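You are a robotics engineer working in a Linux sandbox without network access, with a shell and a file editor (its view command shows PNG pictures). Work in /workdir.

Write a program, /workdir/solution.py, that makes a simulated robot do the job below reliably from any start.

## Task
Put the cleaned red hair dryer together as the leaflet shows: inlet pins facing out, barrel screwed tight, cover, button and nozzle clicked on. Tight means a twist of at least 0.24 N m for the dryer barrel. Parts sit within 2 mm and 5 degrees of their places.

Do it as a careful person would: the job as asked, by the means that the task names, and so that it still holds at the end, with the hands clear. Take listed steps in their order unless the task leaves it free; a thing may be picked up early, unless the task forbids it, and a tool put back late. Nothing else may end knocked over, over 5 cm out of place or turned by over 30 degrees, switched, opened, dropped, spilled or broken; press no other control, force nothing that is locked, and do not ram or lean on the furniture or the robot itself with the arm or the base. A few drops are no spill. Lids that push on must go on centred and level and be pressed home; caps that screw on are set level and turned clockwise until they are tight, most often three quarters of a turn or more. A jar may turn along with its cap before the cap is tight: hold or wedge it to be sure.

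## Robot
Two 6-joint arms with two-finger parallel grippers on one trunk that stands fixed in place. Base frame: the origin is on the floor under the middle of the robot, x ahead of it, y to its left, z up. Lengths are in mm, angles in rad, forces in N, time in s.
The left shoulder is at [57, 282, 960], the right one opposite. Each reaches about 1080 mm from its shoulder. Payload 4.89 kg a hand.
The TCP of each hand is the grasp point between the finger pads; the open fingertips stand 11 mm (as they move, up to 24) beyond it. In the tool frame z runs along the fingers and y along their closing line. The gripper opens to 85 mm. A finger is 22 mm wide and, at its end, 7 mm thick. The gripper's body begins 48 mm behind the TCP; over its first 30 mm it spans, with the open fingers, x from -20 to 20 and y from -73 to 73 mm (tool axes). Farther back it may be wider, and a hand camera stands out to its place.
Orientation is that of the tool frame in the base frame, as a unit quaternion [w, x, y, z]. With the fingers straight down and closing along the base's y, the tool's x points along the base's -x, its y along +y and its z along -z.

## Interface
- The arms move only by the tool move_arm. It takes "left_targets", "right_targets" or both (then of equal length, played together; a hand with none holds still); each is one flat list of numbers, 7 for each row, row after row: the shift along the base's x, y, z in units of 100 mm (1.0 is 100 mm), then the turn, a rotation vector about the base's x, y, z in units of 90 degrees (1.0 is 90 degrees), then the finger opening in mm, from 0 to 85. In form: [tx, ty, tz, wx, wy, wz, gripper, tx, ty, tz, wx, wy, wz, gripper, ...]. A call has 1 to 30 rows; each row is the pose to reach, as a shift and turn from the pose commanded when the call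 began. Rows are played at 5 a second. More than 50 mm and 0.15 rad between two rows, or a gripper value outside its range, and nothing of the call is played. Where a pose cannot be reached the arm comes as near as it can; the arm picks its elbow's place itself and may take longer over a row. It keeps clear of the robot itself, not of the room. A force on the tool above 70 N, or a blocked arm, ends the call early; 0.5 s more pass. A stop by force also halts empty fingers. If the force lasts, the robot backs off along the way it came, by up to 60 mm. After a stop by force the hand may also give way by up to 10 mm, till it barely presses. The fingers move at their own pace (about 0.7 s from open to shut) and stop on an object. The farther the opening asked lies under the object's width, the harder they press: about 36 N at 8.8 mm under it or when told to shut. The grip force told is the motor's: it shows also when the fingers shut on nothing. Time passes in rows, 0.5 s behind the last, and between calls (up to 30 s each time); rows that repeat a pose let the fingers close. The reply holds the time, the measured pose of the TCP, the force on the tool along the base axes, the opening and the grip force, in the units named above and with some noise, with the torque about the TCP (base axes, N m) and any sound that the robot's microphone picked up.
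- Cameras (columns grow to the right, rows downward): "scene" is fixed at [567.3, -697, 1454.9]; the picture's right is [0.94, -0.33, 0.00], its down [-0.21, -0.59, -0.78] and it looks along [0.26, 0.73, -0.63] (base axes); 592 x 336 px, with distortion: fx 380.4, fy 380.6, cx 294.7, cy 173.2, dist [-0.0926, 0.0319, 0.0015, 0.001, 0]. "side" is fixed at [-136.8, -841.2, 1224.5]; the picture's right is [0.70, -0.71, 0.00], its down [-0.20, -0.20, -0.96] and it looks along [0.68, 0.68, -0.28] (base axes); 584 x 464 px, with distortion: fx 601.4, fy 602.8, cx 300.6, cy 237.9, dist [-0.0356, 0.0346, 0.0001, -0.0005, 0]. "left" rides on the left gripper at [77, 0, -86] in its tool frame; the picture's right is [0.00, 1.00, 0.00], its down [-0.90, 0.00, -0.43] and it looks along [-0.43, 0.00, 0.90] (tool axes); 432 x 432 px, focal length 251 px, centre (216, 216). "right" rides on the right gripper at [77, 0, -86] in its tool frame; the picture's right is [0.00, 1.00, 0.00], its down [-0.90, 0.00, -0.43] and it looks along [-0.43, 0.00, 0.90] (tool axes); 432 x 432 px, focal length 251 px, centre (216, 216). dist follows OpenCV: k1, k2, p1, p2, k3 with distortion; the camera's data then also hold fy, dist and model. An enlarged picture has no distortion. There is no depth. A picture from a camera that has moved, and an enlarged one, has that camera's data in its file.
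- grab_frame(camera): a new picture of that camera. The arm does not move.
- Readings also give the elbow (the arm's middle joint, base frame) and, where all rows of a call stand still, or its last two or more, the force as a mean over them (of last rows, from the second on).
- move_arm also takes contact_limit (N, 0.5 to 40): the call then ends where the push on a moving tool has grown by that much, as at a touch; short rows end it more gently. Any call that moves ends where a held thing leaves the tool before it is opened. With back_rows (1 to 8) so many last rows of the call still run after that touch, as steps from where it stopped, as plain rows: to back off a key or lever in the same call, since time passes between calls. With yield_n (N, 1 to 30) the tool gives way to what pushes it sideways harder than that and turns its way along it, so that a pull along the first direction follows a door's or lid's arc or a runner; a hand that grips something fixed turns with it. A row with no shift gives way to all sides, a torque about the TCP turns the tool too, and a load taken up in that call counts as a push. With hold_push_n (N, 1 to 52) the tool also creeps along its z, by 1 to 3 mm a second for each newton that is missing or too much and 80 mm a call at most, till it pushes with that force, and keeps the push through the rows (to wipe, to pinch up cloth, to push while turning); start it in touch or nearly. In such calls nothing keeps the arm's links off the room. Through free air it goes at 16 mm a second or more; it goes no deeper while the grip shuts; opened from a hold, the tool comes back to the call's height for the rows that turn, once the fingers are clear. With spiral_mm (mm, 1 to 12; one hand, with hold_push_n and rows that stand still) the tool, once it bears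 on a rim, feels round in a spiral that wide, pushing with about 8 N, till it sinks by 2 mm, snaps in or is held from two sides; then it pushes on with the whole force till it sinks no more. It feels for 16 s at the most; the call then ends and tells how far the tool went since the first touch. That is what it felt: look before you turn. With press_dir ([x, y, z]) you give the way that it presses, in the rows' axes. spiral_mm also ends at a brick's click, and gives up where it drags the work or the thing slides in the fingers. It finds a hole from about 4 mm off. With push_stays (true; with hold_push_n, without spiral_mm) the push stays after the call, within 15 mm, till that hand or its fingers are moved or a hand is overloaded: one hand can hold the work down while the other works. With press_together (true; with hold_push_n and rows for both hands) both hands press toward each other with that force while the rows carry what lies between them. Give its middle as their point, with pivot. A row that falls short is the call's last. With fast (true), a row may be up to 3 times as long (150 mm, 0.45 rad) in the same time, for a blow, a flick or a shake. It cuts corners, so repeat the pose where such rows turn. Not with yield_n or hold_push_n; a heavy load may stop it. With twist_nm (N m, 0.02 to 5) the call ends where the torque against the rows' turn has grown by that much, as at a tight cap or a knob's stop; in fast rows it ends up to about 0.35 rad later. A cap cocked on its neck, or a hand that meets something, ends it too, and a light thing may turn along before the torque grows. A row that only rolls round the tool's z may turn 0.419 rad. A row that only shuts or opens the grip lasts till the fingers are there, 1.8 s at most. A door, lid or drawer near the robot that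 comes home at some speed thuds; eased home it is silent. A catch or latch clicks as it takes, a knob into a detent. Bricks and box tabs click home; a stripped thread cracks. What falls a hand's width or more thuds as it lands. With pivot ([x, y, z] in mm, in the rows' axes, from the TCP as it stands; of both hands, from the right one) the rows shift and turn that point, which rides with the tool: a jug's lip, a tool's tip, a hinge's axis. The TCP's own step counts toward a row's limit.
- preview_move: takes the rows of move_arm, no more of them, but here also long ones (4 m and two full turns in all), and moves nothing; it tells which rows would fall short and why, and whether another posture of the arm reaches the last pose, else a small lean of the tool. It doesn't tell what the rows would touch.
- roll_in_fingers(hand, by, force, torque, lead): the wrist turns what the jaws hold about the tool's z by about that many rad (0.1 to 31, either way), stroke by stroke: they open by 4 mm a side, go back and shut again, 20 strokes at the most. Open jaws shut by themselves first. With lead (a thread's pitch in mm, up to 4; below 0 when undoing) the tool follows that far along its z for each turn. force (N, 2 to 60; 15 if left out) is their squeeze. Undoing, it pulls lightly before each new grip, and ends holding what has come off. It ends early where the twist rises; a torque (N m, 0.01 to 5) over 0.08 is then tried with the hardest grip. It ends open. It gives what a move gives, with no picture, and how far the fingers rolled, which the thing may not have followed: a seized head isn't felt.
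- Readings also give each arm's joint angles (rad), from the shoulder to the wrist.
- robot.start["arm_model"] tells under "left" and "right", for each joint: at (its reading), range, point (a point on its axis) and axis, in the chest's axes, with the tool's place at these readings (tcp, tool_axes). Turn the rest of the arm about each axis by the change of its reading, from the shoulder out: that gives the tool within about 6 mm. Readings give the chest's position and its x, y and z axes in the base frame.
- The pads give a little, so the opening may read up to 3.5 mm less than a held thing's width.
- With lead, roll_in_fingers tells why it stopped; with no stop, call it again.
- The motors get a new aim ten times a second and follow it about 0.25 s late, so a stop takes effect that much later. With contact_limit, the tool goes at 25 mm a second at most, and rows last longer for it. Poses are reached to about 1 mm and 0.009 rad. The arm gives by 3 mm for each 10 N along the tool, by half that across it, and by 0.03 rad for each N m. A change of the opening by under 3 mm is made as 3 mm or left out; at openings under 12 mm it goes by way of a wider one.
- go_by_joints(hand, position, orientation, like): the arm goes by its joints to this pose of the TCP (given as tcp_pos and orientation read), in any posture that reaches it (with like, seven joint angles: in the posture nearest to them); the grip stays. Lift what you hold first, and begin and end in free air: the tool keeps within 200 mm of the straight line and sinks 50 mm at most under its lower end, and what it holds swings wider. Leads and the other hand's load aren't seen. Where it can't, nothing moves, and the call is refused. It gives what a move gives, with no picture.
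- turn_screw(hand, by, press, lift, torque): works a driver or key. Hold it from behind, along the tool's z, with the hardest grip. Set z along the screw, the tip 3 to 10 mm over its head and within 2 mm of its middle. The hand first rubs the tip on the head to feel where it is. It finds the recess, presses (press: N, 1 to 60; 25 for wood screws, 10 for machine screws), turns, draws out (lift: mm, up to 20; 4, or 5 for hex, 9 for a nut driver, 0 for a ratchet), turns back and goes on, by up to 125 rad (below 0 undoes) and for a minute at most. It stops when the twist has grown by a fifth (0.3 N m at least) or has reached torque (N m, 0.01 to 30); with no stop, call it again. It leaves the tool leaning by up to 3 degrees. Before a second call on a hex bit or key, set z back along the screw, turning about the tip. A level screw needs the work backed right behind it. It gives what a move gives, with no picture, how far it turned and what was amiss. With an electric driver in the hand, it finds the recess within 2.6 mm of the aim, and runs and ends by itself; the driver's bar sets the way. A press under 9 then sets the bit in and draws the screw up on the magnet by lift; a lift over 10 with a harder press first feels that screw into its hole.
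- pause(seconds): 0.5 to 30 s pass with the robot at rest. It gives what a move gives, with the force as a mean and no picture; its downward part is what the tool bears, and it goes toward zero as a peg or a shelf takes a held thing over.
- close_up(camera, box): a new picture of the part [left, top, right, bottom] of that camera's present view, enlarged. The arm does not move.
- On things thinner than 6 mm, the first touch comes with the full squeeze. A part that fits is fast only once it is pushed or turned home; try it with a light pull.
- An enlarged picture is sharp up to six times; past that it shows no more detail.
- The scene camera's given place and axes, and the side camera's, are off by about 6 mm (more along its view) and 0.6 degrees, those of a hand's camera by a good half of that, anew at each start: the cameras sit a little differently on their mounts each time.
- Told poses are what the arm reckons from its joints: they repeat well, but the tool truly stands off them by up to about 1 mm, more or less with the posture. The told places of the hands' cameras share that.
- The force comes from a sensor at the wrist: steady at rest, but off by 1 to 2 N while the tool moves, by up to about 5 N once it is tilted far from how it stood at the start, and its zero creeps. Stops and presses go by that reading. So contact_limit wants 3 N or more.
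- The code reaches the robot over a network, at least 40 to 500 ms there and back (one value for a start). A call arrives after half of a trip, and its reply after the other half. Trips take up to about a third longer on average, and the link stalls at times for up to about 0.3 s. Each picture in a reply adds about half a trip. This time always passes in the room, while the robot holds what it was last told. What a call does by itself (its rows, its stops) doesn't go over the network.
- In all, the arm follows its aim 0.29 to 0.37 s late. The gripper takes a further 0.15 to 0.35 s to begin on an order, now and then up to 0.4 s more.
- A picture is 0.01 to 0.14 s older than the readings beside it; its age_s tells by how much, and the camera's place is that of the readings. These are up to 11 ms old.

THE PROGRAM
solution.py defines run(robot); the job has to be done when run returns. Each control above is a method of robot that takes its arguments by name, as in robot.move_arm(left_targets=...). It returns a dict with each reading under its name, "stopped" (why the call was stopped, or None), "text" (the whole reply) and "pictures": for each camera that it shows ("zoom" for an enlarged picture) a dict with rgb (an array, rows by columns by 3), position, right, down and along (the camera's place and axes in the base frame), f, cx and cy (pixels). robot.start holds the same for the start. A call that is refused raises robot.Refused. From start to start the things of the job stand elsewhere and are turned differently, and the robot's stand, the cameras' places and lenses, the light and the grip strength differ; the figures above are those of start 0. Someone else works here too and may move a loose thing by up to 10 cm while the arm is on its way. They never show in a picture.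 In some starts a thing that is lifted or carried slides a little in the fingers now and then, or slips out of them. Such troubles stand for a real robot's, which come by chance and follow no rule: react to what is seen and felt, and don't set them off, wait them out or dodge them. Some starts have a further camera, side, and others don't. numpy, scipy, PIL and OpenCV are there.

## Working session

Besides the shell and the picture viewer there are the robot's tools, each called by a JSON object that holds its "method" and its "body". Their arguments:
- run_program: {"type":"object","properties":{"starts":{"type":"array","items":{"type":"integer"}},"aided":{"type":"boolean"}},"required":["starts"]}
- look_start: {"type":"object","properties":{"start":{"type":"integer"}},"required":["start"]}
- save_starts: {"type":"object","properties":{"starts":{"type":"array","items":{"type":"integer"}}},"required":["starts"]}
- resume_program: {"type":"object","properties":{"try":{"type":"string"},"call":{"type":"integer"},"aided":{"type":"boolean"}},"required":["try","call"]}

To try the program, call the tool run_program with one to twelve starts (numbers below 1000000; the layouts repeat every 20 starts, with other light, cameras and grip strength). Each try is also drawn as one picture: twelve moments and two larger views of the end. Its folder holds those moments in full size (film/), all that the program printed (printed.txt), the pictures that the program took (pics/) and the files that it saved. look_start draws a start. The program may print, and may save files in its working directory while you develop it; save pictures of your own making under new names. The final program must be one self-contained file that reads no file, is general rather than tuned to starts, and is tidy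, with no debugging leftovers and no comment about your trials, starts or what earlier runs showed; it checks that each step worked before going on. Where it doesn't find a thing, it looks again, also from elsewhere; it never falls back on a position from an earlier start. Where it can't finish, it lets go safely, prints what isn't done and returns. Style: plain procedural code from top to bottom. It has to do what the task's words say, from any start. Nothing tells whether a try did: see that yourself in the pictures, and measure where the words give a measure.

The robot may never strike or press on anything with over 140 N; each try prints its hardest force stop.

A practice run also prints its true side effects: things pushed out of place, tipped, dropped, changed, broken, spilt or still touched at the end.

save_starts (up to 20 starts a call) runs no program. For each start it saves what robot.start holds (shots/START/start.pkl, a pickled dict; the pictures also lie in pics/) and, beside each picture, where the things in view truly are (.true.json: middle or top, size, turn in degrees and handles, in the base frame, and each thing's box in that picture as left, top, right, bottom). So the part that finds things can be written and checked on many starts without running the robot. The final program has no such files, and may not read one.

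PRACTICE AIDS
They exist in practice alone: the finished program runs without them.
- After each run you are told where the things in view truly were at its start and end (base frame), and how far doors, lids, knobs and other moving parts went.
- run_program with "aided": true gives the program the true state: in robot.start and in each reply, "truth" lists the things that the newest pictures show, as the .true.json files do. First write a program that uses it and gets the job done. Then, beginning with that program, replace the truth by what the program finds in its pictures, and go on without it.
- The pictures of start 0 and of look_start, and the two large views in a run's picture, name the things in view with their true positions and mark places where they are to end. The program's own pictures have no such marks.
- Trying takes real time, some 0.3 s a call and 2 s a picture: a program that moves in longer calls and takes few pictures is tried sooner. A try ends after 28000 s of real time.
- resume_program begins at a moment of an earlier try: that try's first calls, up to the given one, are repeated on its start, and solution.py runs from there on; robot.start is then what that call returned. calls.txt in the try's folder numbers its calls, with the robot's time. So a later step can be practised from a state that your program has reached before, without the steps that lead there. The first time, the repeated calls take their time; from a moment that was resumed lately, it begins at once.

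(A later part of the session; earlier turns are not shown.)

```bash
cd /workdir && cat src/70_plan.py src/50_world.py
```

```text
# ---------------------------------------------------------------- choosing grasps

FAILED = []  # the tool's poses in grasps that did not work


def room_for_hand(name, grasp, width):
    """Whether the part leaves room for the hand when that holds it in this pose (given in the part's frame)."""
    points = apply(inv(grasp), MODELS[name]["skin"])
    across, beyond = np.abs(points[:, 0]), points[:, 2] - tip_length(width)
    alongside = (across < 12) & (beyond < 1) & (across + beyond < 9.6)
    boxes = gripper_boxes(width)[2:, :, None]
    inside = np.all((points > boxes[:, 0] + 0.5) & (points < boxes[:, 1] - 0.5), axis=2)
    return not inside.any() and np.all(np.abs(points[alongside, 1]) < width / 2 + 0.8)


@lru_cache(None)
def grasps(name):
    """All ways to hold the part: the tool's pose in its frame, the width, how poor the hold is, if it can be fitted."""
    is_round, found = PARTS[name]["folds"] == 0, []
    for order, p in enumerate(PARTS[name]["pinches"]):
        swings = range(0, 181 if is_round else 360, 10)
        ways = [(0, d, k, True) for k, d in enumerate(p["fitting"])]
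        ways += [(swing, d, k, False) for swing in swings for k, d in enumerate(p["depths"])]
        for swing, depth, rank, fitting in ways:
            along = apply(turn(p["axis"], swing), -Z if p["axis"][2] == 0 else X)
            pose = shift(*p["anchor"] + (depth - tip_length(p["width"])) * along)
            pose[:3, :3] = np.stack([np.cross(p["axis"], along), p["axis"], along], 1)
            if fitting or room_for_hand(name, pose, p["width"]):
                found += [dict(pose=turn(Z, yaw) @ pose @ turn(Z, flip), width=p["width"], fitting=fitting,
                               reach=tip_length(p["width"]) - depth, cost=0.6 * rank + 0.3 * min(order, 2))
                          for yaw in range(0, 360 if is_round else 1, 10) for flip in (0, 180)[:2 - (is_round and not swing)]]
    return found


def strain(hand, tool):
    """A small cost for poses near the ends of the arm's reach or its wrist's roll; None if out of reach."""
    arm = posture(hand, tool)
    return arm and abs(arm["roll"]) / 250 + max(0, arm["span"] - 770) / 40


def doubt(tool):
    """A cost for a grasp that is much like some that have failed."""
    return 3 * sum(np.linalg.norm(pose[:3, 3] - tool[:3, 3]) < 12 and np.linalg.norm(rotvec_between(pose, tool)) < 0.3
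                   for pose in FAILED)


def best_opening(hand, tool, width, maps):
    """The opening that leaves most room on the way in to a grasp, and that room; 0 if there is none."""
    best = 0, 0
    if clearance(hand, tool, width, maps):
        for gap in (7, 4.5, 2.5):
            opening = min(85, width + 2 * gap)
            if gap > best[1]:
                room = min(clearance(hand, tool @ shift(z=-back), opening, maps) for back in (0, 12, 25, 40))
                best = max(best, (opening, min(room, gap)), key=lambda option: option[1])
    return best


def seat_poses(name):
    """The part's equal poses in its seat, centred on the part that takes it."""
    base, seat = PARTS[name]["base"], WHERE["housing"] @ PARTS[name]["seat"]
    if base in PARTS and base in ASSEMBLED:
        seat[:2, 3] = (WHERE[base] @ inv(PARTS[base]["seat"]) @ PARTS[name]["seat"])[:2, 3]
    return [seat @ turn(Z, yaw) for yaw in np.arange(0, 360, 360 / (PARTS[name]["folds"] or 24))]


def nearest_seat(name, pose):
    return min(seat_poses(name), key=lambda seat: np.linalg.norm(rotvec_between(seat, pose)))


def rise_over_seat(name):
    """How far the part has to be over its seat to be clear of what is already assembled."""
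    seat = seat_poses(name)[0]
    points = skin_of(name, seat)[::4]
    heights = relief(loose_parts())[2]
    under = np.concatenate([seat[:3, 3] + share * (points - seat[:3, 3]) for share in (1, 0.5, 0.1)])
    return max(0.0, float(heights[cells(under)].max() - points[:, 2].min()))


def guided_height(name):
    """The height over its seat below which the part is guided from the sides."""
    return max(PARTS[name]["snug"] + 1.5, rise_over_seat(name) - 2)


def in_seat(name):
    """Whether the part stands straight in its seat, or only needs pushing down."""
    off = inv(nearest_seat(name, WHERE[name])) @ WHERE[name]
    return (np.hypot(off[0, 3], off[1, 3]) < 3 and off[2, 3] < guided_height(name) + 1 and angle(off[:3, 2], Z) < 8
            and angle(off[:3, 0], X) < 12)


def choose_seat(hand, name, held, width, rise, maps):
    """Of the part's equal seats, the one that the hand gets it into best: (cost, turn about its axis), or None."""
    options = []
    for k, seat in enumerate(seat_poses(name)):
        tool = shift(z=PARTS[name]["drop"]) @ seat @ inv(held)
        costs = [strain(hand, shift(z=up) @ tool) for up in (0, rise + 20)]
        if None not in costs:
            side_on = abs(tool[:3, 0] @ WHERE["housing"][:3, 0]) * (PARTS[name]["folds"] == 0)
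            options.append((max(costs) + 0.3 * side_on, k, tool))
    return next(((cost, k) for cost, k, tool in sorted(options, key=lambda o: o[0])
                 if clearance(hand, tool, width + 10, maps) >= 4), None)


def plan_fitting(name, without=()):
    """The best hand, grasp and opening to take the part in and put it straight into its seat; None if none will do."""
    maps, loose_maps = relief([name, *without]), relief([name, *without, *ASSEMBLED])
    rise, seating, best = rise_over_seat(name), {}, None
    for grasp, hand in product([g for g in grasps(name) if g["fitting"]], HANDS):
        tool = WHERE[name] @ grasp["pose"]
        effort = strain(hand, tool)
        if effort is None or angle(tool[:3, 2], -Z) > 60:
            continue
        key = hand, (grasp["pose"][2, 3] if PARTS[name]["folds"] == 0 else id(grasp))
        if key not in seating:
            seating[key] = choose_seat(hand, name, inv(grasp["pose"]), grasp["width"], rise, loose_maps)
        if seating[key] is None or (best and grasp["cost"] + effort + seating[key][0] > best["cost"]):
            continue
        opening, room = best_opening(hand, tool, grasp["width"], maps)
        cost = grasp["cost"] + effort + seating[key][0] + doubt(tool) + 7 / max(room, 1e-3) - 1
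        if room and (best is None or cost < best["cost"]):
            best = dict(cost=cost, name=name, hand=hand, grasp=grasp, approach=grasp["pose"], opening=opening, rest=None)
    return best


def free_spots(hand, without):
    """Level, free places within easy reach of this hand and of the left one, which reaches all seats; best first."""
    points, heights = grid_points()[::2, ::2], height_map(without)[::2, ::2]
    floor = ground(points)
    uneven = cv2.morphologyEx(floor.astype(np.float32), cv2.MORPH_GRADIENT, np.ones((3, 3))) > 1
    level, free = (cv2.distanceTransform(mask.astype(np.uint8), cv2.DIST_L2, 3) * 2 * CELL
                   for mask in (~uneven, np.abs(heights - floor) < 1))
    merit = np.minimum(free, 100) - np.linalg.norm((points - WHERE["housing"][:3, 3])[..., :2], axis=2) / 12
    merit -= 2 * np.maximum(0, board_distance(points)[..., 0])
    for arm in (hand, "left"):
        reach = np.linalg.norm((points - shoulder(arm))[..., :2], axis=2)
        merit -= 2 * np.maximum(0, reach - 850) + np.maximum(0, 620 - reach)
    for place in FALLEN.values():
        merit -= np.maximum(0, 120 - np.linalg.norm((points - place)[..., :2], axis=2))
    merit[(level < 42) | (free < 45)] = -np.inf
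    spots = []
    while len(spots) < 5 and merit.max() > -np.inf:
        at = np.unravel_index(merit.argmax(), merit.shape)
        spots.append(points[at] + floor[at] * Z)
        merit[np.linalg.norm(points - points[at], axis=2) < 60] = -np.inf
    return spots


def choose_spot(hand, name, held, width, rest, spots, maps, spare):
    """A pose in which the hand can stand the part down as it should rest, with some height to spare; or None."""
    middle = apply(rest, MODELS[name]["corners"].mean(0))
    for spot in spots:
        poses = [settled(MODELS[name], shift(*spot) @ turn(Z, yaw) @ shift(*-middle) @ rest) for yaw in range(0, 360, 20)]
        options = [(strain(hand, pose @ inv(held)), k) for k, pose in enumerate(poses)]
        for _, k in sorted((effort + 0.5 * poses[k][0, 2], k) for effort, k in options if effort is not None):
            tool = shift(z=1 - spare) @ poses[k] @ inv(held)
            away = [tool, tool @ shift(z=-40), shift(z=50) @ tool]
            if clearance(hand, tool, width, maps, (name, held)) and min(clearance(hand, t, width + 14, maps) for t in away) >= 7:
                return poses[k]
    return None


def rests_from(name, grasp):
    """The ways the part may be stood down from this grasp, each with a cost: upright, nearer to that, or as it lies."""
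    up = WHERE[name][2, :3]
    tilt, options = angle(up, Z), [(0, np.eye(4))]
    for stop, sign in product(PARTS[name]["stops"], (1, -1)):
        rest = turn(grasp["pose"][:3, 1], sign * stop)
        if stop < tilt - 40 and angle(rest[:3, 2], Z) > 10:
            options.append((4 + stop / 12, rest))
    return options + [(16, align(up, Z))] * int(tilt > 45)


def plan_standing(name, without=()):
    """The best way to take the part and stand it down on a free spot, upright or nearer to that; None if none."""
    maps, spots = relief([name, *without]), {hand: free_spots(hand, [name, *without]) for hand in HANDS}
    options, places, best = [], {}, None
    for grasp, skew in product(grasps(name), (0, 6, -6) if PARTS[name]["folds"] else (0,)):
        approach = grasp["pose"] @ about(grasp["reach"] * Z, turn(X, skew)) if skew else grasp["pose"]
        tool = WHERE[name] @ approach
        if tool[2, 2] < -0.4 and abs(tool[2, 1]) < 0.5:
            for cost, rest in rests_from(name, grasp):
                leans = np.degrees(np.arccos(np.clip([-tool[2, 2], -(rest @ grasp["pose"])[2, 2]], -1, 1)))
                if leans[1] < 78:
                    cost += grasp["cost"] + leans @ leans / 1500 + 3 * abs(tool[2, 1]) + abs(skew) / 4
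                    options.append((cost, grasp, approach, rest))
    for (cost, grasp, approach, rest), hand in product(sorted(options, key=lambda o: o[0]), HANDS):
        tool = WHERE[name] @ approach
        effort = strain(hand, tool)
        if effort is None or (best and cost + effort > best["cost"]):
            continue
        opening, room = best_opening(hand, tool, grasp["width"], maps)
        cost += effort + doubt(tool) + 7 / max(room, 1e-3) - 1
        if room and (best is None or cost < best["cost"]):
            key = hand, *(rest @ grasp["pose"])[2].round(2), grasp["width"], rest[2, 2]
            if key not in places:
                places[key] = choose_spot(hand, name, inv(grasp["pose"]), grasp["width"], rest, spots[hand], maps, 0.7)
            if places[key] is not None:
                best = dict(cost=cost, name=name, hand=hand, grasp=grasp, approach=approach, opening=opening, rest=rest)
    return best


def drag_ways(name, maps):
    """The shifts by which the part can slide over the ground to more room or into better reach, the best first."""
    points, middle, heights = skin_of(name)[::6] + 2.5 * Z, middle_of(name), height_map([name])
    options = []
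    for way in np.vstack([circle(length, 0, n=16) for length in (30, 60, 90)]):
        caught = [np.mean(points[:, 2] < heights[cells(points + share * way)]) for share in np.linspace(0, 1, 10)]
        if max(caught) <= caught[0] and board_distance(middle + way).max() < max(80, board_distance(middle).max()):
            reach = min(np.linalg.norm((middle + way - shoulder(hand))[:2]) for hand in HANDS)
            options.append((np.linalg.norm(way) / 15 + max(0, reach - 850) / 8 - margin_of(points + way, maps), way))
    return [way for _, way in sorted(options, key=lambda option: option[0])]


def plan_dragging(name):
    """A way to drag the part, with shut fingers on its top, to where it can be taken: hand, start and end; or None."""
    pose, skin, maps = WHERE[name], skin_of(name), relief([name])
    top = skin[np.argmax(skin[:, 2] - 0.5 * np.linalg.norm((skin - middle_of(name))[:, :2], axis=1))]
    tools = [(hand, shift(*top) @ turn(Z, yaw) @ turn(Y, -lean) @ DOWN @ shift(z=-tip_length(0)))
             for lean, yaw, hand in product((0, 15, 30), range(-90, 91, 30), HANDS)]
    first = None
    for way in drag_ways(name, maps)[:12]:
        path = [shift(*share * way) @ shift(z=up) for share in (0, 0.33, 0.67, 1) for up in (0, 30)]
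        plan = next(((hand, tool, shift(*way) @ tool) for hand, tool in tools if not doubt(shift(*way) @ tool)
                     and all(clearance(hand, step @ tool, 0, maps, height=-3) >= 4 for step in path)), None)
        WHERE[name] = settled(MODELS[name], shift(*way) @ pose)
        helps = plan and plan_standing(name)
        WHERE[name], first = pose, first or plan
        if helps:
            return plan
    return first


def plan_next(name, may_fit):
    """The next move toward fitting the part: fitting it, standing it up, or clearing away a part that is in the way."""
    on_dryer = [other for other in loose_parts() if other != name and over_housing(skin_of(other), -3).any()]
    for plan in filter(None, map(plan_standing, on_dryer)):
        return plan
    middles = {n: middle_of(n) for n in loose_parts()}
    places = middles.pop(name), seat_poses(name)[0][:3, 3]
    distance = {n: min(np.linalg.norm((middle - place)[:2]) for place in places) for n, middle in middles.items()}
    neighbours = sorted((n for n in distance if distance[n] < 150), key=distance.get)
    for planner in (plan_fitting, plan_standing) if may_fit else (plan_standing,):
        plan = planner(name)
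        if plan is None and neighbours and planner(name, neighbours):
            blocking = list(neighbours)
            for other in neighbours[::-1]:
                if planner(name, [n for n in blocking if n != other]):
                    blocking.remove(other)
            plan = next(filter(None, map(plan_standing, blocking)), None)
        if plan:
            return plan
    return None

# ---------------------------------------------------------------- what stands where, and ways that keep clear of it

WHERE = {}  # the poses of the board, the housing and each part that has been found and is not in a hand
ASSEMBLED = ["housing"]
HELD = {}  # for a hand that holds a part: its name, and its pose in the tool's frame
CELL, GRID_ORIGIN, GRID_SIZE = 2.0, np.array([150.0, -900.0]), (600, 900)
ROOM = dict(table=740.0, fixed=np.full(GRID_SIZE, 860.0, np.float32))  # heights of all but the dryer's parts
MARGINS = (2, 4, 7, 12, 20)
TO_WALL, TO_TABLE_EDGE = 210.0, 140.0  # the room that is used beyond the board's left end, and in front of it


def loose_parts():
    return [name for name in WHERE if name in PARTS and name not in ASSEMBLED]


def skin_of(name, pose=None):
    return apply(WHERE[name] if pose is None else pose, MODELS[name]["skin"])


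def middle_of(name, pose=None):
    corners = MODELS[name]["corners"]
    return apply(WHERE[name] if pose is None else pose, (corners.min(0) + corners.max(0)) / 2)


def cells(points):
    index = ((points[..., :2] - GRID_ORIGIN) / CELL).astype(int)
    return np.clip(index[..., 0], 0, GRID_SIZE[0] - 1), np.clip(index[..., 1], 0, GRID_SIZE[1] - 1)


def grid_points():
    i, j = np.indices(GRID_SIZE)
    return np.stack([GRID_ORIGIN[0] + (i + 0.5) * CELL, GRID_ORIGIN[1] + (j + 0.5) * CELL, np.zeros(GRID_SIZE)], -1)


def disc(radius):
    n = int(round(radius / CELL))
    return cv2.getStructuringElement(cv2.MORPH_ELLIPSE, (2 * n + 1, 2 * n + 1))


def board_distance(points):
    """How far the points lie beyond the board's ends and its long sides; negative on the board."""
    return np.abs(apply(inv(WHERE["board"]), points)[..., :2] - BOARD_MIDDLE) - BOARD_HALF


def ground(points, grown=0.0):
    """The height of the board or the table under the points."""
    return ROOM["table"] + BOARD_THICKNESS * (board_distance(points).max(-1) < grown)


def settled(model, pose, grown=0.0):
    """The pose raised or lowered till the model rests on the board or the table."""
    points = apply(pose, np.concatenate([model["corners"], model["skin"][::6]]))
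    return shift(z=np.max(ground(points, grown) - points[:, 2])) @ pose


def off_ground(model, pose):
    """How far the model floats, or is sunk if below 0, allowing for doubt about where the board ends."""
    low, high = (settled(model, pose, grown)[2, 3] for grown in (-4, 4))
    return pose[2, 3] - np.clip(pose[2, 3], low, high)


def over_housing(points, grown=5.0):
    x, y, _ = apply(inv(WHERE["housing"]), points).T
    return (np.hypot(x, y) < 37 + grown) | ((0 < x) & (x < 164 + grown) & (np.abs(y) < 18 + grown))


def height_map(without=()):
    """The height of everything but the named parts, for each cell of the table."""
    heights = ROOM["fixed"].copy()
    for name, pose in WHERE.items():
        if name not in without:
            points = apply(pose, np.concatenate([MODELS[name]["skin"], MODELS[name]["points"]]))
            np.maximum.at(heights, cells(points), points[:, 2].astype(np.float32))
    return cv2.morphologyEx(heights, cv2.MORPH_CLOSE, np.ones((3, 3)))


def relief(without=()):
    """The height map, widened by each margin and by the arm's radius."""
    heights = height_map(without)
    maps = {margin: cv2.dilate(heights, disc(margin)) for margin in MARGINS}
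    passing = cv2.dilate(maps[20], disc(34))
    return {"passing arm": passing, "arm": cv2.dilate(passing, disc(12)) + 6, **maps}


def over_loose_parts(maps):
    """The height maps filled up to the tallest loose part, since that may have been moved anywhere."""
    top = max([skin_of(name)[:, 2].max() for name in loose_parts()], default=0.0)
    return {key: np.maximum(heights, np.float32(top - 8)) for key, heights in maps.items()}


def margin_of(points, maps):
    """The widest margin that all the points keep, sideways, from things as high as they are; 0 if none."""
    at = cells(points)
    return next((m for m in MARGINS[::-1] if np.all(points[:, 2] > maps[m][at])), 0)


def clearance(hand, tool, opening, maps, load=None, height=0.0):
    """The margin that the hand and its load keep in this pose; 0 if they would touch, or the arm can't get there."""
    arm = posture(hand, tool)
    if arm is None or np.any(arm["joints"][:, 2] - ARM_RADII < maps["arm"][cells(arm["joints"])]):
        return 0
    cloud, keep = gripper_cloud(round(opening))
    points = apply(tool, cloud) - np.outer(keep + height, Z)
    if load is not None:
        points = np.concatenate([points, apply(tool @ load[1], MODELS[load[0]]["skin"][::8]) + (2.5 - height) * Z])
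    return margin_of(points, maps)


def leaning(tool):
    """Splits an orientation into a lean of the fingers from straight down, and a heading before that."""
    lean = align(-Z, tool[:3, 2])
    return rotvec_between(np.eye(4), lean), heading(-(inv(lean) @ tool)[:3, 0])


def sweep(hand, start, end, step=28.0, angle_step=7.0):
    """Poses from start to end along a straight line, rolling the way round that the wrist allows."""
    (lean0, yaw0), (lean1, yaw1) = leaning(start), leaning(end)
    yaws = []
    for pose, yaw in ((start, yaw0), (end, yaw1)):
        middle = heading(pose[:3, 3] - shoulder(hand)) + 10 * side(hand)
        arm = posture(hand, pose)
        near = middle + arm["roll"] if arm else middle
        yaws.append(near + (yaw - near + 180) % 360 - 180)
    way = end[:3, 3] - start[:3, 3]
    amount = np.hypot(yaws[1] - yaws[0], np.degrees(np.linalg.norm(lean1 - lean0)))
    amount = max(amount, np.degrees(np.linalg.norm(rotvec_between(start, end))))
    count = int(max(np.linalg.norm(way) / step, amount * 1.15 / angle_step)) + 1
    return [placed(spin(lean0 + s * (lean1 - lean0)) @ turn(Z, yaws[0] + s * (yaws[1] - yaws[0])) @ DOWN,
                   start[:3, 3] + s * way) for s in np.arange(1, count + 1) / count]


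def raised(hand, tool, height):
    """The pose with its TCP lifted to that height, drawn in toward the shoulder if the arm's reach needs it."""
    inward = unit((shoulder(hand) - tool[:3, 3]) * (1, 1, 0))
    lifted = shift(z=max(0.0, height - tool[2, 3])) @ tool
    options = [shift(*inward * d) @ lifted for d in range(0, 160, 6)]
    return next((pose for pose in options if posture(hand, pose)), lifted)


def find_way(hand, start, goal, openings, maps, load=None):
    """Poses that go up, across as low as keeps well clear, and down to the goal; or None.

    The fingers have the first of the openings on the way up, and the second on the way down. An empty hand stays
    over all loose parts; a load is carried low, where a fall does little harm.
    """
    maps = dict(maps, arm=maps["passing arm"])
    high, lowest = maps if load else over_loose_parts(maps), min(start[2, 3], goal[2, 3])
    best, best_margin = None, 0
    for height in [lowest] + [h for h in ROOM["table"] + np.arange(50, 400, 12 if load else 20) if h > lowest]:
        up, over = raised(hand, start, height), raised(hand, goal, height)
        across = sweep(hand, up, over, 18 if load else 28)
        if any(clearance(hand, pose, opening, high, load, 16) < 12
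               for pose, opening in product(across[::-1] + [up], {*openings, sum(openings) / 2})):
            continue
        margins = [max(1, clearance(hand, pose, openings[0], maps, load)) for pose in sweep(hand, start, up, 12)[1:]]
        margins += [clearance(hand, pose, openings[1], maps, load) for pose in sweep(hand, over, goal, 12)[:-1]]
        if min(margins + [4]) > best_margin:
            rise = [] if np.allclose(start, up) else sweep(hand, start, up, 20)
            descent = [] if np.allclose(goal, over) else sweep(hand, over, goal, 12)
            best, best_margin = (rise, across, descent), min(margins + [4])
        if best_margin == 4:
            break
    return best
```

```bash
cd /workdir && cat src/10_mesh.py src/20_parts.py
```

```text
# ---------------------------------------------------------------- shapes

def circle(radius, z, x=0.0, y=0.0, n=40):
    a = np.arange(n) * 2 * np.pi / n
    return np.stack([x + radius * np.cos(a), y + radius * np.sin(a), np.full(n, float(z))], 1)


def loft(colour, rings):
    """A skin over closed rings of points. Outside is on the right as the rings follow each other."""
    a = np.array(rings, float)
    b = np.roll(a, -1, 1)
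    normal = unit(np.cross(b[1:] - a[:-1], a[1:] - b[:-1]))
    faces = np.concatenate([np.stack([a[:-1], b[:-1], b[1:]], 2), np.stack([a[:-1], b[1:], a[1:]], 2)])
    lengthwise = np.stack([a[:-1], a[1:], normal, np.roll(normal, 1, 1)], 2)
    round_about = np.stack([a[1:-1], b[1:-1], normal[:-1], normal[1:]], 2)
    edges = np.concatenate([lengthwise, round_about]).reshape(-1, 4, 3)
    return dict(colour=colour, faces=faces.reshape(-1, 3, 3), edges=edges, drawn=False)


def lathe(colour, profile, x=0.0, y=0.0, n=40):
    """A round solid from (radius, height) pairs that run from below, up the outside and inward over the top."""
    return loft(colour, [circle(r, z, x, y, n) for r, z in profile])


def tube(colour, inner, outer, low, high, x=0.0, y=0.0, n=40):
    profile = [(inner, low), (outer, low), (outer, high), (inner, high)]
    return lathe(colour, profile + ([(inner, low), (outer, low)] if inner else []), x, y, n)


def block(colour, xs, ys, zs, bevel=0.0):
    def ring(inset, z):
        (x0, x1), (y0, y1), c = np.add(xs, (inset, -inset)), np.add(ys, (inset, -inset)), bevel - inset
        corners = [(x0 + c, y0), (x1 - c, y0), (x1, y0 + c), (x1, y1 - c), (x1 - c, y1), (x0 + c, y1), (x0, y1 - c),
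                   (x0, y0 + c)]
        return [(x, y, z) for x, y in corners[::1 if bevel else 2]]

    low, high = zs
    sides = [ring(0, low + bevel), ring(0, high - bevel)]
    if bevel:
        sides = [ring(bevel, low)] + sides + [ring(bevel, high)]
    caps = [[(np.mean(xs), np.mean(ys), z)] * len(sides[0]) for z in zs]
    return loft(colour, caps[:1] + sides + caps[1:])


def mark(ring, normal=Z):
    """A closed line that shows on a flat face: a hole's or a slot's rim, or the border of a colour."""
    normals = np.broadcast_to(normal, ring.shape)
    return dict(colour=None, faces=np.zeros((0, 3, 3)), drawn=True,
                edges=np.stack([ring, np.roll(ring, -1, 0), normals, normals], 1))


def moved(pose, solid):
    edges = np.concatenate([apply(pose, solid["edges"][:, :2]), solid["edges"][:, 2:] @ pose[:3, :3].T], 1)
    return dict(solid, faces=apply(pose, solid["faces"]), edges=edges)


def shape(*solids, spacing=2.5):
    """Joins solids, and spreads sample points over their edges and their faces."""
    edges = np.concatenate([s["edges"] for s in solids])
    drawn = np.concatenate([np.full(len(s["edges"]), s["drawn"]) for s in solids])
    length = np.linalg.norm(edges[:, 1] - edges[:, 0], axis=1)
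    bend = np.sum(edges[:, 2] * edges[:, 3], 1)
    keep = (length > 0.7) & (drawn | (bend < 0.9999)) & (np.linalg.norm(edges[:, 2:], axis=2).min(1) > 0.5)
    edges, sharp, length = edges[keep], (drawn | (bend < 0.6))[keep], length[keep]
    count = np.ceil(length / spacing).astype(int)
    i = np.repeat(np.arange(len(edges)), count)
    share = (np.concatenate([np.arange(n) for n in count]) + 0.5) / count[i]
    step = edges[i, 1] - edges[i, 0]

    faces = np.concatenate([s["faces"] for s in solids])
    colours = np.concatenate([[s["colour"]] * len(s["faces"]) for s in solids])
    normals = np.cross(faces[:, 1] - faces[:, 0], faces[:, 2] - faces[:, 0])
    area = np.linalg.norm(normals, axis=1) / 2
    faces, colours, normals, area = (v[area > 1e-3] for v in (faces, colours, unit(normals), area))
    j = np.searchsorted(np.cumsum(area), np.arange(2, area.sum(), 4.0))
    mix = np.random.default_rng(0).dirichlet((1, 1, 1), len(j))
    return dict(points=edges[i, 0] + share[:, None] * step, tangents=unit(step), normals=edges[i, 2:],
                sharp=sharp[i], length=(length / count)[i], faces=faces, face_normals=normals,
                corners=np.unique(faces.reshape(-1, 3).round(3), axis=0),
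                skin=np.einsum("ij,ijk->ik", mix, faces[j]), skin_normals=normals[j], skin_colours=colours[j])


# ---------------------------------------------------------------- the dryer's parts, each upright on its own origin

BOARD_HALF, BOARD_MIDDLE, BOARD_THICKNESS = np.array([350.0, 115.0]), np.array([50.0, 55.0]), 12.0
LEAFLET_LEAN = 30.0


def housing_shape():
    walls = [block("red", (33, 164), ys, (10, 30)) for ys in ((-18, -15.5), (15.5, 18))]
    ribs = [block("black", xs, (-14.5, 14.5), (12, 29.4)) for xs in ((65.3, 66.3), (93.6, 98), (125.6, 132.2))]
    posts = [block("red", (160.6, 163.6), ys, (12, 30)) for ys in ((-14.5, -9.2), (9.2, 14.5))]
    return shape(tube("red", 31.6, 37, 0, 48), tube("black", 31.6, 33.6, 48, 58),
                 lathe("red", [(3, 2), (3, 44), (1.1, 47), (0, 47)], n=16), lathe("grey", [(32, 3), (0, 3)]),
                 block("red", (36, 164), (-15.5, 15.5), (9.5, 12)), *walls, *ribs, *posts)


def board_shape():
    """The board's outline and the blocks of the nest on it, in the frame of the housing that they hold."""
    outline = np.array([(*(BOARD_MIDDLE + BOARD_HALF * corner), 0) for corner in ((-1, -1), (1, -1), (1, 1), (-1, 1))])
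    round_body = [moved(turn(Z, a), block("tan", (38, 52), (-12, 12), (0, 26))) for a in (60, 180, 300)]
    by_handle = [block("tan", (121, 145), ys, (0, 26)) for ys in ((-25, -19), (19, 25))]
    foot = mark(outline - BOARD_THICKNESS * Z, np.array([-Y, X, Y, -X]))
    return shape(mark(outline), foot, *round_body, *by_handle)


def leaflet_shape():
    """The lowest row of the leaflet's pictures, as it leans back toward its x."""
    frames = [mark(np.array([(0, y, 8), (0, y + 80.6, 8), (0, y + 80.6, 95), (0, y, 95)]), -X)
              for y in np.arange(-201.5, 200, 161.2)]
    return shape(*[moved(turn(Y, LEAFLET_LEAN), solid) for solid in [block("paper", (0, 1), (-210, 210), (0, 95)), *frames]],
                 spacing=5)


def switch_shape(colour):
    return shape(block(colour, (-12, 12), (-14, 14), (0, 26), 1.2),
                 lathe(colour, [(5.5, 26), (5.5, 35), (4.2, 37), (0, 37)], n=24))


def pins_shape():
    return shape(*[moved(shift(13, y, 13) @ turn(Y, 90), mark(circle(1.85, 0, n=8))) for y in (-4.4, 4.4)])


def button_shape():
    return shape(lathe("white", [(0, 8), (3.6, 8), (3.6, 0), (7, 0), (7, 10.8), (5.8, 12), (0, 12)], n=24),
                 mark(circle(6.9, 11, n=24)))


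def cover_shape():
    def section(x, outer, inner):
        half = [(outer[0], 0), outer, (-outer[0], outer[1]), (-outer[0], 0)]
        return [(x, y, z) for y, z in half + [(-inner[0], 0), (-inner[0], inner[1]), inner, (inner[0], 0)]]

    walls, end = ((18, 11), (15.5, 9)), ((16.7, 10), (16.7, 10))
    channel = loft("red", [section(-62, *end), section(-62, *walls), section(62, *walls), section(62, *end)])
    holes = [mark(circle(6.4, z, x, 0, 24), normal) for x in (-22, 10) for z, normal in ((11, Z), (9, -Z))]
    return shape(channel, block("red", (-61.9, -59), (-15.5, 15.5), (0, 9)), *holes,
                 tube("white", 0, 2.75, 11, 18.5, -45.7, 0, 16))


def guard_shape():
    rings = [tube("grey", r - 1, r + 1, 1.5, 1.6) for r in (11.9, 16.4, 20.9, 25.4, 29.3)]
    return shape(tube("grey", 3.5, 7.5, 0, 10.8, n=24), *rings)


def fan_shape():
    blade = block("white", (7, 28), (-8, 8), (-0.4, 0.4))
    blades = [moved(turn(Z, k * 360 / 7) @ shift(z=5.2) @ turn(X, 37.5), blade) for k in range(7)]
    return shape(tube("white", 3.5, 7.5, 0, 20.5, n=24), *blades)


def motor_shape():
    return shape(lathe("black", [(0, 0), (31, 0), (31, 5.5), (33.4, 5.5), (33.4, 7.6), (0, 7.6)]),
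                 lathe("grey", [(14.1, 7.6), (14.1, 34), (12, 36.8), (0, 36.8)]),
                 mark(circle(10.4, 36.8)), *[mark(circle(r, 7.6)) for r in (26.4, 22.1, 18.1)])


def coil_shape():
    fins = [moved(turn(Z, a), block("tan", (-18.7, 18.7), (-0.7, 0.7), (33.5, 66))) for a in (0, 60, 120)]
    return shape(tube("grey", 0, 19, 0, 33.5), tube("tan", 17, 18.6, 37, 59.5), *fins)


def barrel_shape():
    foot = [(34, 0), (37.1, 0)]
    outside = [(37.1, 15.4), (27.1, 40), (27.1, 90.3), (24.9, 90.3), (24.9, 100.3), (24, 102.3)]
    bands = [mark(circle(37.2, z), unit(circle(1, 0))) for z in (3.8, 11.3)]
    return shape(lathe("red", foot + outside + [(23.2, 102.3), (23.2, 40), (34, 12)] + foot), *bands)


def grille_shape():
    profile = [(0, 0), (22.5, 0), (22.5, 6), (24.7, 6), (24.7, 7.6), (7, 7.6), (7, 17), (5.6, 19), (2.8, 19.9), (0, 20)]
    return shape(lathe("grey", profile), *[mark(circle(r, 7.6)) for r in (19.6, 16.2, 13.9, 11.7)])


def nozzle_shape():
    unit_ring = circle(1, 0)
    oval = np.sign(unit_ring) * np.abs(unit_ring) ** 0.4
    outer, inner = oval * (33, 6.6, 0) + 66 * Z, oval * (31.4, 5, 0) + 66 * Z
    mouth = [circle(25.2, 0), circle(28.2, 0)]
    return shape(loft("black", mouth + [circle(28.2, 27.5), outer, inner, circle(25.2, 27.5)] + mouth))


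def pinch(anchor, width, depths, fitting=(), axis=Y):
    """A place to hold a part: the fingers close along the axis, with their tips some depth beyond the anchor.

    The fitting depths are those at which, held from above, it can be put into its seat.
    """
    return dict(anchor=np.array(anchor, float), width=width, depths=depths, fitting=fitting, axis=axis)


def part(model, seat, top, pinches, base="housing", folds=0, repeat=0, lying=(), alike=(), sign=None, stops=(),
         joint="loose", snug=0.0, drop=0.0):
    """Describes a part.

    seat: its place in the housing's frame, which has x along the handle; base is the part that centres it there.
    top: the point that is touched or pressed once it is in, and the opening of the fingers for that.
    folds: in how many ways it fits its seat in a full turn about its axis; 0 if in any.
    repeat: the turn about its axis after which it looks the same; 0 if it always does.
    lying: the turns that take it from upright to its other ways of resting.
    alike: the turns after which it looks nearly the same.
    sign: a small feature on one face, the turns that nothing else tells apart, and the contrast that proves it.
    stops: the tilts at which it may be let go when it can't be stood upright at once.
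    joint: how it is made fast: loose, push, click or screw.
    snug: how far over its seat it begins to resist.
    drop: how far over its seat it is let go.
    """
    return dict(model=model, seat=shift(*seat), top=top, pinches=pinches, base=base, folds=folds, repeat=repeat,
                rests=[np.eye(4), *lying], alike=[np.eye(4), *alike], sign=sign, stops=stops, joint=joint, snug=snug,
                drop=drop)


def turns_about(height, *turns):
    return [about(height * Z, turn(axis, degrees)) for axis, degrees in turns]


def switch(colour, x):
    return part(switch_shape(colour), (x, 0, 12), ((0, 0, 26), 15),
                [pinch((0, 0, 13), 28, (4, 0, -4), [-6]), pinch((0, 0, 13), 24, (4, 0, -4), axis=X)],
                folds=2, repeat=180, lying=[turn(Y, 90), turn(X, 90)], stops=[90],
                alike=[about(13 * Z, align(Z, up) @ turn(Z, yaw)) for up in (X, -X, Y, -Y, Z, -Z) for yaw in (0, 90)])


def disc_part(model, seat, hub, rim, overturned, **more):
    """A flat round part with a hub; hub and rim are (height, width), overturned is its tilt with the hub down."""
    pinches = [pinch((0, 0, hub[0]), hub[1], (4.5, 3, 1.5), (4.5, 3)), pinch((0, 0, rim[0]), rim[1], (5, 3, 1.5))]
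    return part(model, (0, 0, seat), ((0, 0, model["corners"][:, 2].max()), 10.5 * (seat < 50)), pinches,
                lying=[turn(Y, overturned), turn(Y, 180)], stops=(40, 55, 66), **more)


PARTS = {
    "cord inlet": part(shape(block("black", (-13, 13), (-14, 14), (0, 26), 1.2)), (146.4, 0, 12), ((0, 0, 26), 0),
                       [pinch((0, 0, 13), 28, (4, 0, -4), [-6]), pinch((0, 0, 13), 26, (4, 0, -4), [-6], X),
                        pinch((0, 0, 13), 26, (4, 0, -4), axis=Z)],
                       folds=1, repeat=180, lying=[turn(X, 90)], alike=turns_about(13, (Z, 90), (X, 90)),
                       sign=(pins_shape(), turns_about(13, (Y, 0), (Z, 180), (Y, 90), (Y, -90)), 0.13), stops=[90]),
    "fan switch": switch("blue", 111.8),
    "heat switch": switch("yellow", 80),
    "handle cover": part(cover_shape(), (102, 0, 30), ((32, 0, 11.7), 0),
                         [pinch((x, 0, 7), 36, (4.5, 3, 1.5, 0, -2), (4.5, 3, 1.5) * (abs(x) < 30))
                          for x in (0, -20, 20, -48, 48)],
                         folds=1, repeat=360, lying=[turn(X, 90), turn(X, -90), turn(Y, -176)],
                         alike=turns_about(5.5, (Z, 180), (X, 180), (Y, 180)),
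                         stops=(30, 45, 60), joint="click", snug=2.4),
    "cool button": part(button_shape(), (56.5, 0, 41.9), ((0, 0, 12), 0),
                        [pinch((0, 0, 7.5), 14, (4.5, 2), (4.5, 2.5)), pinch((0, 0, 4.5), 14, [2]),
                         pinch((6, 0, 7.5), 14, [2.5]), pinch((-6, 0, 7.5), 14, [2.5]),
                         pinch((0, 0, 6), 12, [3], axis=Z)], "handle cover",
                        alike=turns_about(6, *[(axis, 90) for axis in circle(1, 0, n=12)]),
                        sign=(shape(mark(circle(3.6, 0, n=24), -Z)), turns_about(6, (Y, 0), (Y, 180)), 0.07),
                        lying=[turn(Y, 90)], stops=(20, 120), joint="click", snug=1.5),
    "lint filter": disc_part(shape(tube("green", 7.5, 30.3, 0, 4.4), tube("white", 3.5, 7.5, 0, 14.4, n=24)), 4.4,
                             (11, 15), (2.2, 60.6), 156, joint="push", snug=34, drop=7),
    "hair guard": disc_part(guard_shape(), 19, (8, 15), (1, 60.6), 158,
                            alike=[shift(*step) for step in np.vstack([circle(2.2, 0, n=8), 2 * Z, -2 * Z])]
                            + turns_about(1.55, (X, 180))),
    "fan wheel": disc_part(fan_shape(), 30, (17, 15), (5, 56), 153, repeat=360 / 7),
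    "dryer motor": part(motor_shape(), (0, 0, 52.5), ((0, 0, 36.2), 0),
                        [pinch((0, 0, 27), 28.2, (12, 8, 4), (12, 8)), pinch((0, 0, 5), 66.8, (8, 4))],
                        lying=[turn(Y, 125), turn(Y, 180)], stops=(25, 40, 125)),
    "heater coil": part(coil_shape(), (0, 0, 60), ((0, 0, 66), 0), [pinch((0, 0, 28), 38, (8, 4), [4])], "dryer motor",
                        repeat=60, lying=[turn(Y, 90)], stops=[90]),
    "heat sleeve": part(shape(tube("tan", 20.2, 21.8, 0, 70)), (0, 0, 60), ((0, 0, 70), 36),
                        [pinch((0, 0, 50), 43.6, (10, 6), [6])], "heater coil", lying=[turn(Y, 90)]),
    "dryer barrel": part(barrel_shape(), (0, 0, 48), ((0, 0, 102), 42),
                         [pinch((0, 0, 72), 54, (14, 8), [8]), pinch((0, 0, 58), 54, [14])],
                         lying=[turn(Y, 98), turn(Y, 90), turn(Y, 180)], stops=[98], joint="screw", snug=6.4, drop=6.4),
    "front grille": disc_part(grille_shape(), 144, (14, 14), (5, 49.4), 148, base="dryer barrel"),
    "dryer nozzle": part(nozzle_shape(), (0, 0, 138), ((0, 0, 66), 8),
                         [pinch((0, 0, 20), 56.4, (8, 4), (8, 4), turn(Z, a)[:3, 1]) for a in (0, 20, -20, 40, -40)]
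                         + [pinch((0, 0, 14), 56.4, (8, 4), axis=X), pinch((0, 0, 58), 66, (14, 8), axis=X)],
                         "dryer barrel", folds=2, repeat=180, lying=[turn(X, 90), turn(X, 120), turn(Y, 95)],
                         stops=(20, 90), joint="click", snug=10),
}
MODELS = {name: p["model"] for name, p in PARTS.items()}
MODELS.update(housing=housing_shape(), board=board_shape(), leaflet=leaflet_shape(),
              sheet=shape(moved(turn(Y, LEAFLET_LEAN), block("paper", (0, 3), (-212, 212), (-6, 297))), spacing=20))
```

```bash
cd /workdir && cat src/30_vision.py src/40_arm.py
```

```text
# ---------------------------------------------------------------- measuring a shape's pose in pictures

LEVEL, FLAT = (0.02, 0.02, 0.02, 1e6, 1e6, 0.02), (0.02, 0.02, 1e6, 1e6, 1e6, 0.02)  # what a fit may not change


def make_view(picture, eye):
    """A picture with its slopes (in 0.01 % a pixel), and the pose of its camera (x right, y down, z ahead)."""
    rgb = np.asarray(picture["rgb"], np.uint8)
    smooth = cv2.GaussianBlur(np.log(rgb + np.float32(12)), (0, 0), 1.0)
    gx, gy = (cv2.Sobel(smooth, cv2.CV_32F, dx, 1 - dx, scale=1250).round().astype(np.int16) for dx in (1, 0))
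    return dict(eye=eye, f=picture["f"], centre=np.array([picture["cx"], picture["cy"]]), rgb=rgb, gx=gx, gy=gy,
                grain=max(40.0, float(np.median(np.linalg.norm(gx[::2, ::2], axis=2)))), screens=[])


def hues_and_lightness(rgb):
    """For every second pixel, the logarithms of red, green and blue over green, and of its brightness."""
    logs = np.log(cv2.GaussianBlur(np.float32(rgb), (0, 0), 1.0)[::2, ::2] + 8)
    return logs - logs[..., 1:2], logs.mean(2)


def seen_in(frame, view):
    """The same view, with its poses given in another frame."""
    back = inv(frame)
    return dict(view, eye=back @ view["eye"], screens=[(model, back @ pose) for model, pose in view["screens"]])


def pixels(view, points):
    q = apply(inv(view["eye"]), points)
    return view["centre"] + view["f"] * q[..., :2] / np.maximum(q[..., 2:], 1.0)


def in_picture(view, uv, border=3):
    return np.all((uv > border) & (uv < np.array(view["rgb"].shape[1::-1]) - border), axis=-1)


def sample(image, uv):
    """The image's values at an array (rows, columns, 2) of pixel positions."""
    return cv2.remap(image, (uv - 0.5).astype(np.float32), None, cv2.INTER_LINEAR, borderMode=cv2.BORDER_CONSTANT)


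def hidden(model, eye, points, slack=1.0):
    """Which points lie behind the model as seen from the eye; all in the model's frame."""
    faces = model["faces"][np.sum(model["face_normals"] * (eye - model["faces"][:, 0]), 1) > 0] - eye
    rays = points - eye
    reach = np.linalg.norm(rays, axis=1)
    rays = rays / reach[:, None]
    sides = np.cross(faces, np.roll(faces, -1, 1))
    ray, face = np.nonzero((rays @ sides[:, 0].T < 0) & (rays @ sides[:, 1].T < 0) & (rays @ sides[:, 2].T < 0))
    normal = sides[face].sum(1)
    depth = np.sum(normal * faces[face, 0], 1) / np.sum(normal * rays[ray], 1)
    result = np.zeros(len(points), bool)
    result[ray[(depth > 0) & (depth < reach[ray] - slack)]] = True
    return result


def screened(view, points, others=()):
    """Which points are out of the picture, or behind the gripper or other (model, pose) pairs."""
    eye = view["eye"][:3, 3]
    result = ~in_picture(view, pixels(view, points))
    for model, pose in list(view["screens"]) + list(others):
        back = inv(pose)
        result |= hidden(model, apply(back, eye), apply(back, points))
    return result


def outline(model, pose, eye):
    """Indices of the edge samples that show from the eye: creases that face it, and silhouettes."""
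    eye = apply(inv(pose), eye)
    facing = np.einsum("ijk,ik->ij", model["normals"], eye - model["points"]) > 0
    i = np.nonzero((facing[:, 0] != facing[:, 1]) | (model["sharp"] & facing[:, 0]))[0]
    lifted = model["points"][i] + 0.25 * unit(model["normals"][i].sum(1))
    return i[~hidden(model, eye, lifted, 0.3)]


def edge_matches(model, pose, view, span, others=()):
    """Looks across each visible model edge, span mm to either side, for edges in the picture.

    Gives the points, the directions of search, the points' weights, and offsets and strengths of what was found.
    """
    eye = view["eye"][:3, 3]
    i = outline(model, pose, eye)
    i = i[~screened(view, apply(pose, model["points"][i]), others)]
    if len(i) < 5:
        return None
    points, tangents = apply(pose, model["points"][i]), model["tangents"][i] @ pose[:3, :3].T
    across = np.cross(unit(points - eye), tangents)
    weight = model["length"][i] * np.linalg.norm(across, axis=1)
    across = unit(across)
    step = 0.8 * np.linalg.norm(points.mean(0) - eye) / view["f"]
    offsets = np.arange(-int(span / step) - 2, int(span / step) + 3) * step
    uv = pixels(view, points)
    along = unit(pixels(view, points + 0.1 * tangents) - uv)[:, None, :, None]
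    line = uv[:, None] + offsets[None, :, None] * (pixels(view, points + 0.1 * across) - uv)[:, None] * 10
    gx, gy = sample(view["gx"], line), sample(view["gy"], line)
    strength = np.linalg.norm(gy * along[:, :, 0] - gx * along[:, :, 1], axis=2)
    askew = np.linalg.norm(gx * along[:, :, 0] + gy * along[:, :, 1], axis=2)
    before, here, after = strength[:, :-2], strength[:, 1:-1], strength[:, 2:]
    peak = (here > before) & (here >= after)
    found = offsets[1:-1] + step * peak * 0.5 * (after - before) / np.maximum(2 * here - before - after, 1e-9)
    clean = peak * np.maximum(0, here - 1.5 * askew[:, 1:-1] - view["grain"])
    return points, across, weight, found, clean / (clean + 3 * view["grain"])


def pull(match, drift, width):
    """For each point, the offset of the picture's edge that it most likely belongs to, and how sure that is."""
    _, _, weight, found, strength = match
    likely = strength * np.exp(-0.5 * ((found - drift[:, None]) / width) ** 2)
    keen = likely ** 3
    return np.sum(keen * found, 1) / (keen.sum(1) + 1e-12) - drift, weight * likely.max(1)


def agreement(model, pose, views, others=(), width=0.45):
    """The share of the model's visible edges that the pictures confirm."""
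    confirmed, total = 0.0, 30.0
    for view in views:
        match = edge_matches(model, pose, view, 3 * width, others)
        if match:
            confirmed += pull(match, np.zeros(len(match[0])), width)[1].sum()
            total += match[2].sum()
    return confirmed / total


def fit(model, pose, views, others=(), widths=(3.0, 1.6, 0.8, 0.4), stiff=(0.02,) * 6):
    """Moves the model till its edges lie on those in the pictures. Stiff holds back shifts and turns (x, y, z)."""
    for width in widths:
        matches = [m for m in (edge_matches(model, pose, v, 3 * width, others) for v in views) if m]
        if not matches:
            break
        pivot = apply(pose, model["corners"].mean(0))
        levers = [np.hstack([m[1], np.cross(m[0] - pivot, m[1]) / 30]) for m in matches]
        change = np.zeros(6)
        for _ in range(5):
            left, right = np.diag(stiff) * 1.0, -np.multiply(stiff, change)
            for match, lever in zip(matches, levers):
                offset, trust = pull(match, lever @ change, width)
                left += lever.T @ (lever * trust[:, None])
                right += lever.T @ (offset * trust)
            change += np.linalg.solve(left, right)
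        pose = shift(*change[:3]) @ about(pivot, spin(change[3:] / 30)) @ pose
    return pose


# ---------------------------------------------------------------- the arms

DOWN = turn(Y, 180)  # fingers straight down, closing along the base's y
CAMERA = shift(77, 0, -86) @ turn(Y, -25.45) @ turn(Z, 90)  # in the tool's frame, as built
EYE = {hand: CAMERA for hand in HANDS}  # the same, as measured
TINT = {hand: np.zeros(3) for hand in HANDS}  # the hue that each hand's camera gives the table
UPPER_ARM, FOREARM, WRIST_OFFSET, WRIST_LINK, HAND_LENGTH = 425.0, 392.0, 134.0, 100.0, 242.0
MAX_SPAN, MAX_ROLL = 809.0, 163.0
ARM_RADII = np.array([70, 70, 62, 50, 50, 76])  # at the points that posture gives, from the wrist to the elbow


def side(hand):
    return 1.0 if hand == "left" else -1.0


def shoulder(hand):
    return np.array([60.0, 420.0 * side(hand), 960.0])


def other_hand(hand):
    return HANDS[1 - HANDS.index(hand)]


@lru_cache(None)
def parked(hand):
    return placed(turn(Y, -15) @ DOWN, (480, 300 * side(hand), 1080))


def near_parked(hand, points):
    """Whether any of the points is close to this hand or its wrist, where they wait while the other hand works."""
    back, offsets = -parked(hand)[:3, 2], points - parked(hand)[:3, 3]
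    return np.linalg.norm(offsets - np.outer(np.clip(offsets @ back, 0, 340), back), axis=1).min() < 180


def posture(hand, tool):
    """Inverse kinematics: the roll joint's angle and the places of elbow and wrist, or None if out of reach."""
    wrist = tool[:3, 3] - HAND_LENGTH * tool[:3, 2] - shoulder(hand)
    distance = np.hypot(wrist[0], wrist[1])
    if distance < 300:
        return None
    swing = np.arctan2(wrist[1], wrist[0]) + side(hand) * np.arcsin(WRIST_OFFSET / distance)
    out, across = np.array([np.cos(swing), np.sin(swing), 0]), np.array([-np.sin(swing), np.cos(swing), 0])
    link = unit(np.cross(tool[:3, 2], across))
    bend = wrist - WRIST_LINK * link
    u, z = bend @ out, bend[2]
    span = np.hypot(u, z)
    roll = heading([-link @ tool[:3, 0], -link @ tool[:3, 1]])
    if not 330 < span < MAX_SPAN or abs(tool[:3, 2] @ across) > 0.9 or abs(roll) > MAX_ROLL or link @ out < -0.1:
        return None
    lift = np.arctan2(z, u) + np.arccos((span ** 2 + UPPER_ARM ** 2 - FOREARM ** 2) / (2 * span * UPPER_ARM))
    elbow = UPPER_ARM * (np.cos(lift) * out + np.sin(lift) * Z)
    forearm_end = u * out + z * Z
    joints = [wrist, bend, forearm_end, 0.7 * forearm_end + 0.3 * elbow, 0.35 * forearm_end + 0.65 * elbow, elbow]
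    joints = np.array(joints) + shoulder(hand)
    if near_parked(other_hand(hand), np.vstack([joints, tool[:3, 3], tool[:3, 3] - 120 * tool[:3, 2]])):
        return None
    return dict(roll=roll, span=span, joints=joints)


def tip_length(opening):
    """How far the fingertips stand beyond the TCP."""
    return float(np.interp(opening, (14, 28, 42, 55, 70, 85), (24.6, 24.0, 22.6, 20.3, 16.6, 11.6)))


def gripper_boxes(opening):
    """The hand as boxes in the tool's frame: rows of low and high corners, with the two pads first."""
    half, tip = opening / 2, tip_length(opening)
    finger = [((-11, half, tip - 38), (11, half + 6.7, tip)), ((-8, half + 6.7, tip - 44), (8, half + 14, tip - 6)),
              ((-14, half + 2, tip - 58), (14, half + 35, tip - 43))]
    for share in (0.17, 0.5, 0.83):
        y, z = half + 8 + share * (5 - half), tip - 45 - share * (tip + 37)
        finger.append(((-20, y - 10, z - 11), (20, y + 10, z + 11)))
        y, z = half + 28 + share * (38 - half), tip - 52 - share * (22 + tip + 0.25 * opening)
        finger.append(((-14, y - 12, z - 11), (14, y + 9, z + 11)))
    right = np.array(finger, float)
    left = np.sort(right * (1, -1, 1), axis=1)
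    body = [((-20, -43, -100), (20, 43, -49)), ((-38, -38, -200), (38, 38, -100)), ((62, -16, -122), (103, 16, -83)),
            ((38, -6, -132), (62, 6, -105)), ((-58, -20, -128), (-28, 20, -84))]
    return np.concatenate([right[:1], left[:1], right[1:], left[1:], body])


@lru_cache(None)
def gripper_cloud(opening):
    """Points on the hand's outside, and the height each should keep over things."""
    points, height = [], []
    for k, (low, high) in enumerate(gripper_boxes(opening)):
        steps = np.ceil((high - low) / (4 if k < 2 else 9)).astype(int) + 1
        grid = np.stack(np.meshgrid(*[np.linspace(a, b, n) for a, b, n in zip(low, high, steps)]), -1).reshape(-1, 3)
        grid = grid[np.any(np.isclose(grid, low) | np.isclose(grid, high), axis=1)]
        if k < 2:  # the pads' tips are chamfered
            grid[:, 0] *= np.where(grid[:, 2] > high[2] - 1, 0.75, 1)
        points.append(grid)
        height.append(np.clip((tip_length(opening) - grid[:, 2]) / 8, 0.8, 8))
    return np.concatenate(points), np.concatenate(height)


@lru_cache(None)
def gripper_shape(opening):
    """What the hand hides from its own camera."""
    return shape(*[block("black", *zip(low - 0.8, high + 0.8)) for low, high in gripper_boxes(opening)[:-4]], spacing=20)


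def open_pads_shape():
    """The two finger pads at the widest opening, each a rubber face on a backing."""
    face = np.array([(10.93, -25.93), (-10.93, -25.93), (-10.93, 8.31), (-8.02, 11.5), (8.02, 11.5), (10.93, 8.31)])

    def slab(y0, y1):
        return loft("black", [[(k * x, y, k * z) for x, z in face] for y, k in ((y0, 0), (y0, 1), (y1, 1), (y1, 0))])

    return shape(slab(42.78, 44.31), slab(44.31, 49.44), slab(-44.31, -42.78), slab(-49.44, -44.31), spacing=1.5)
```

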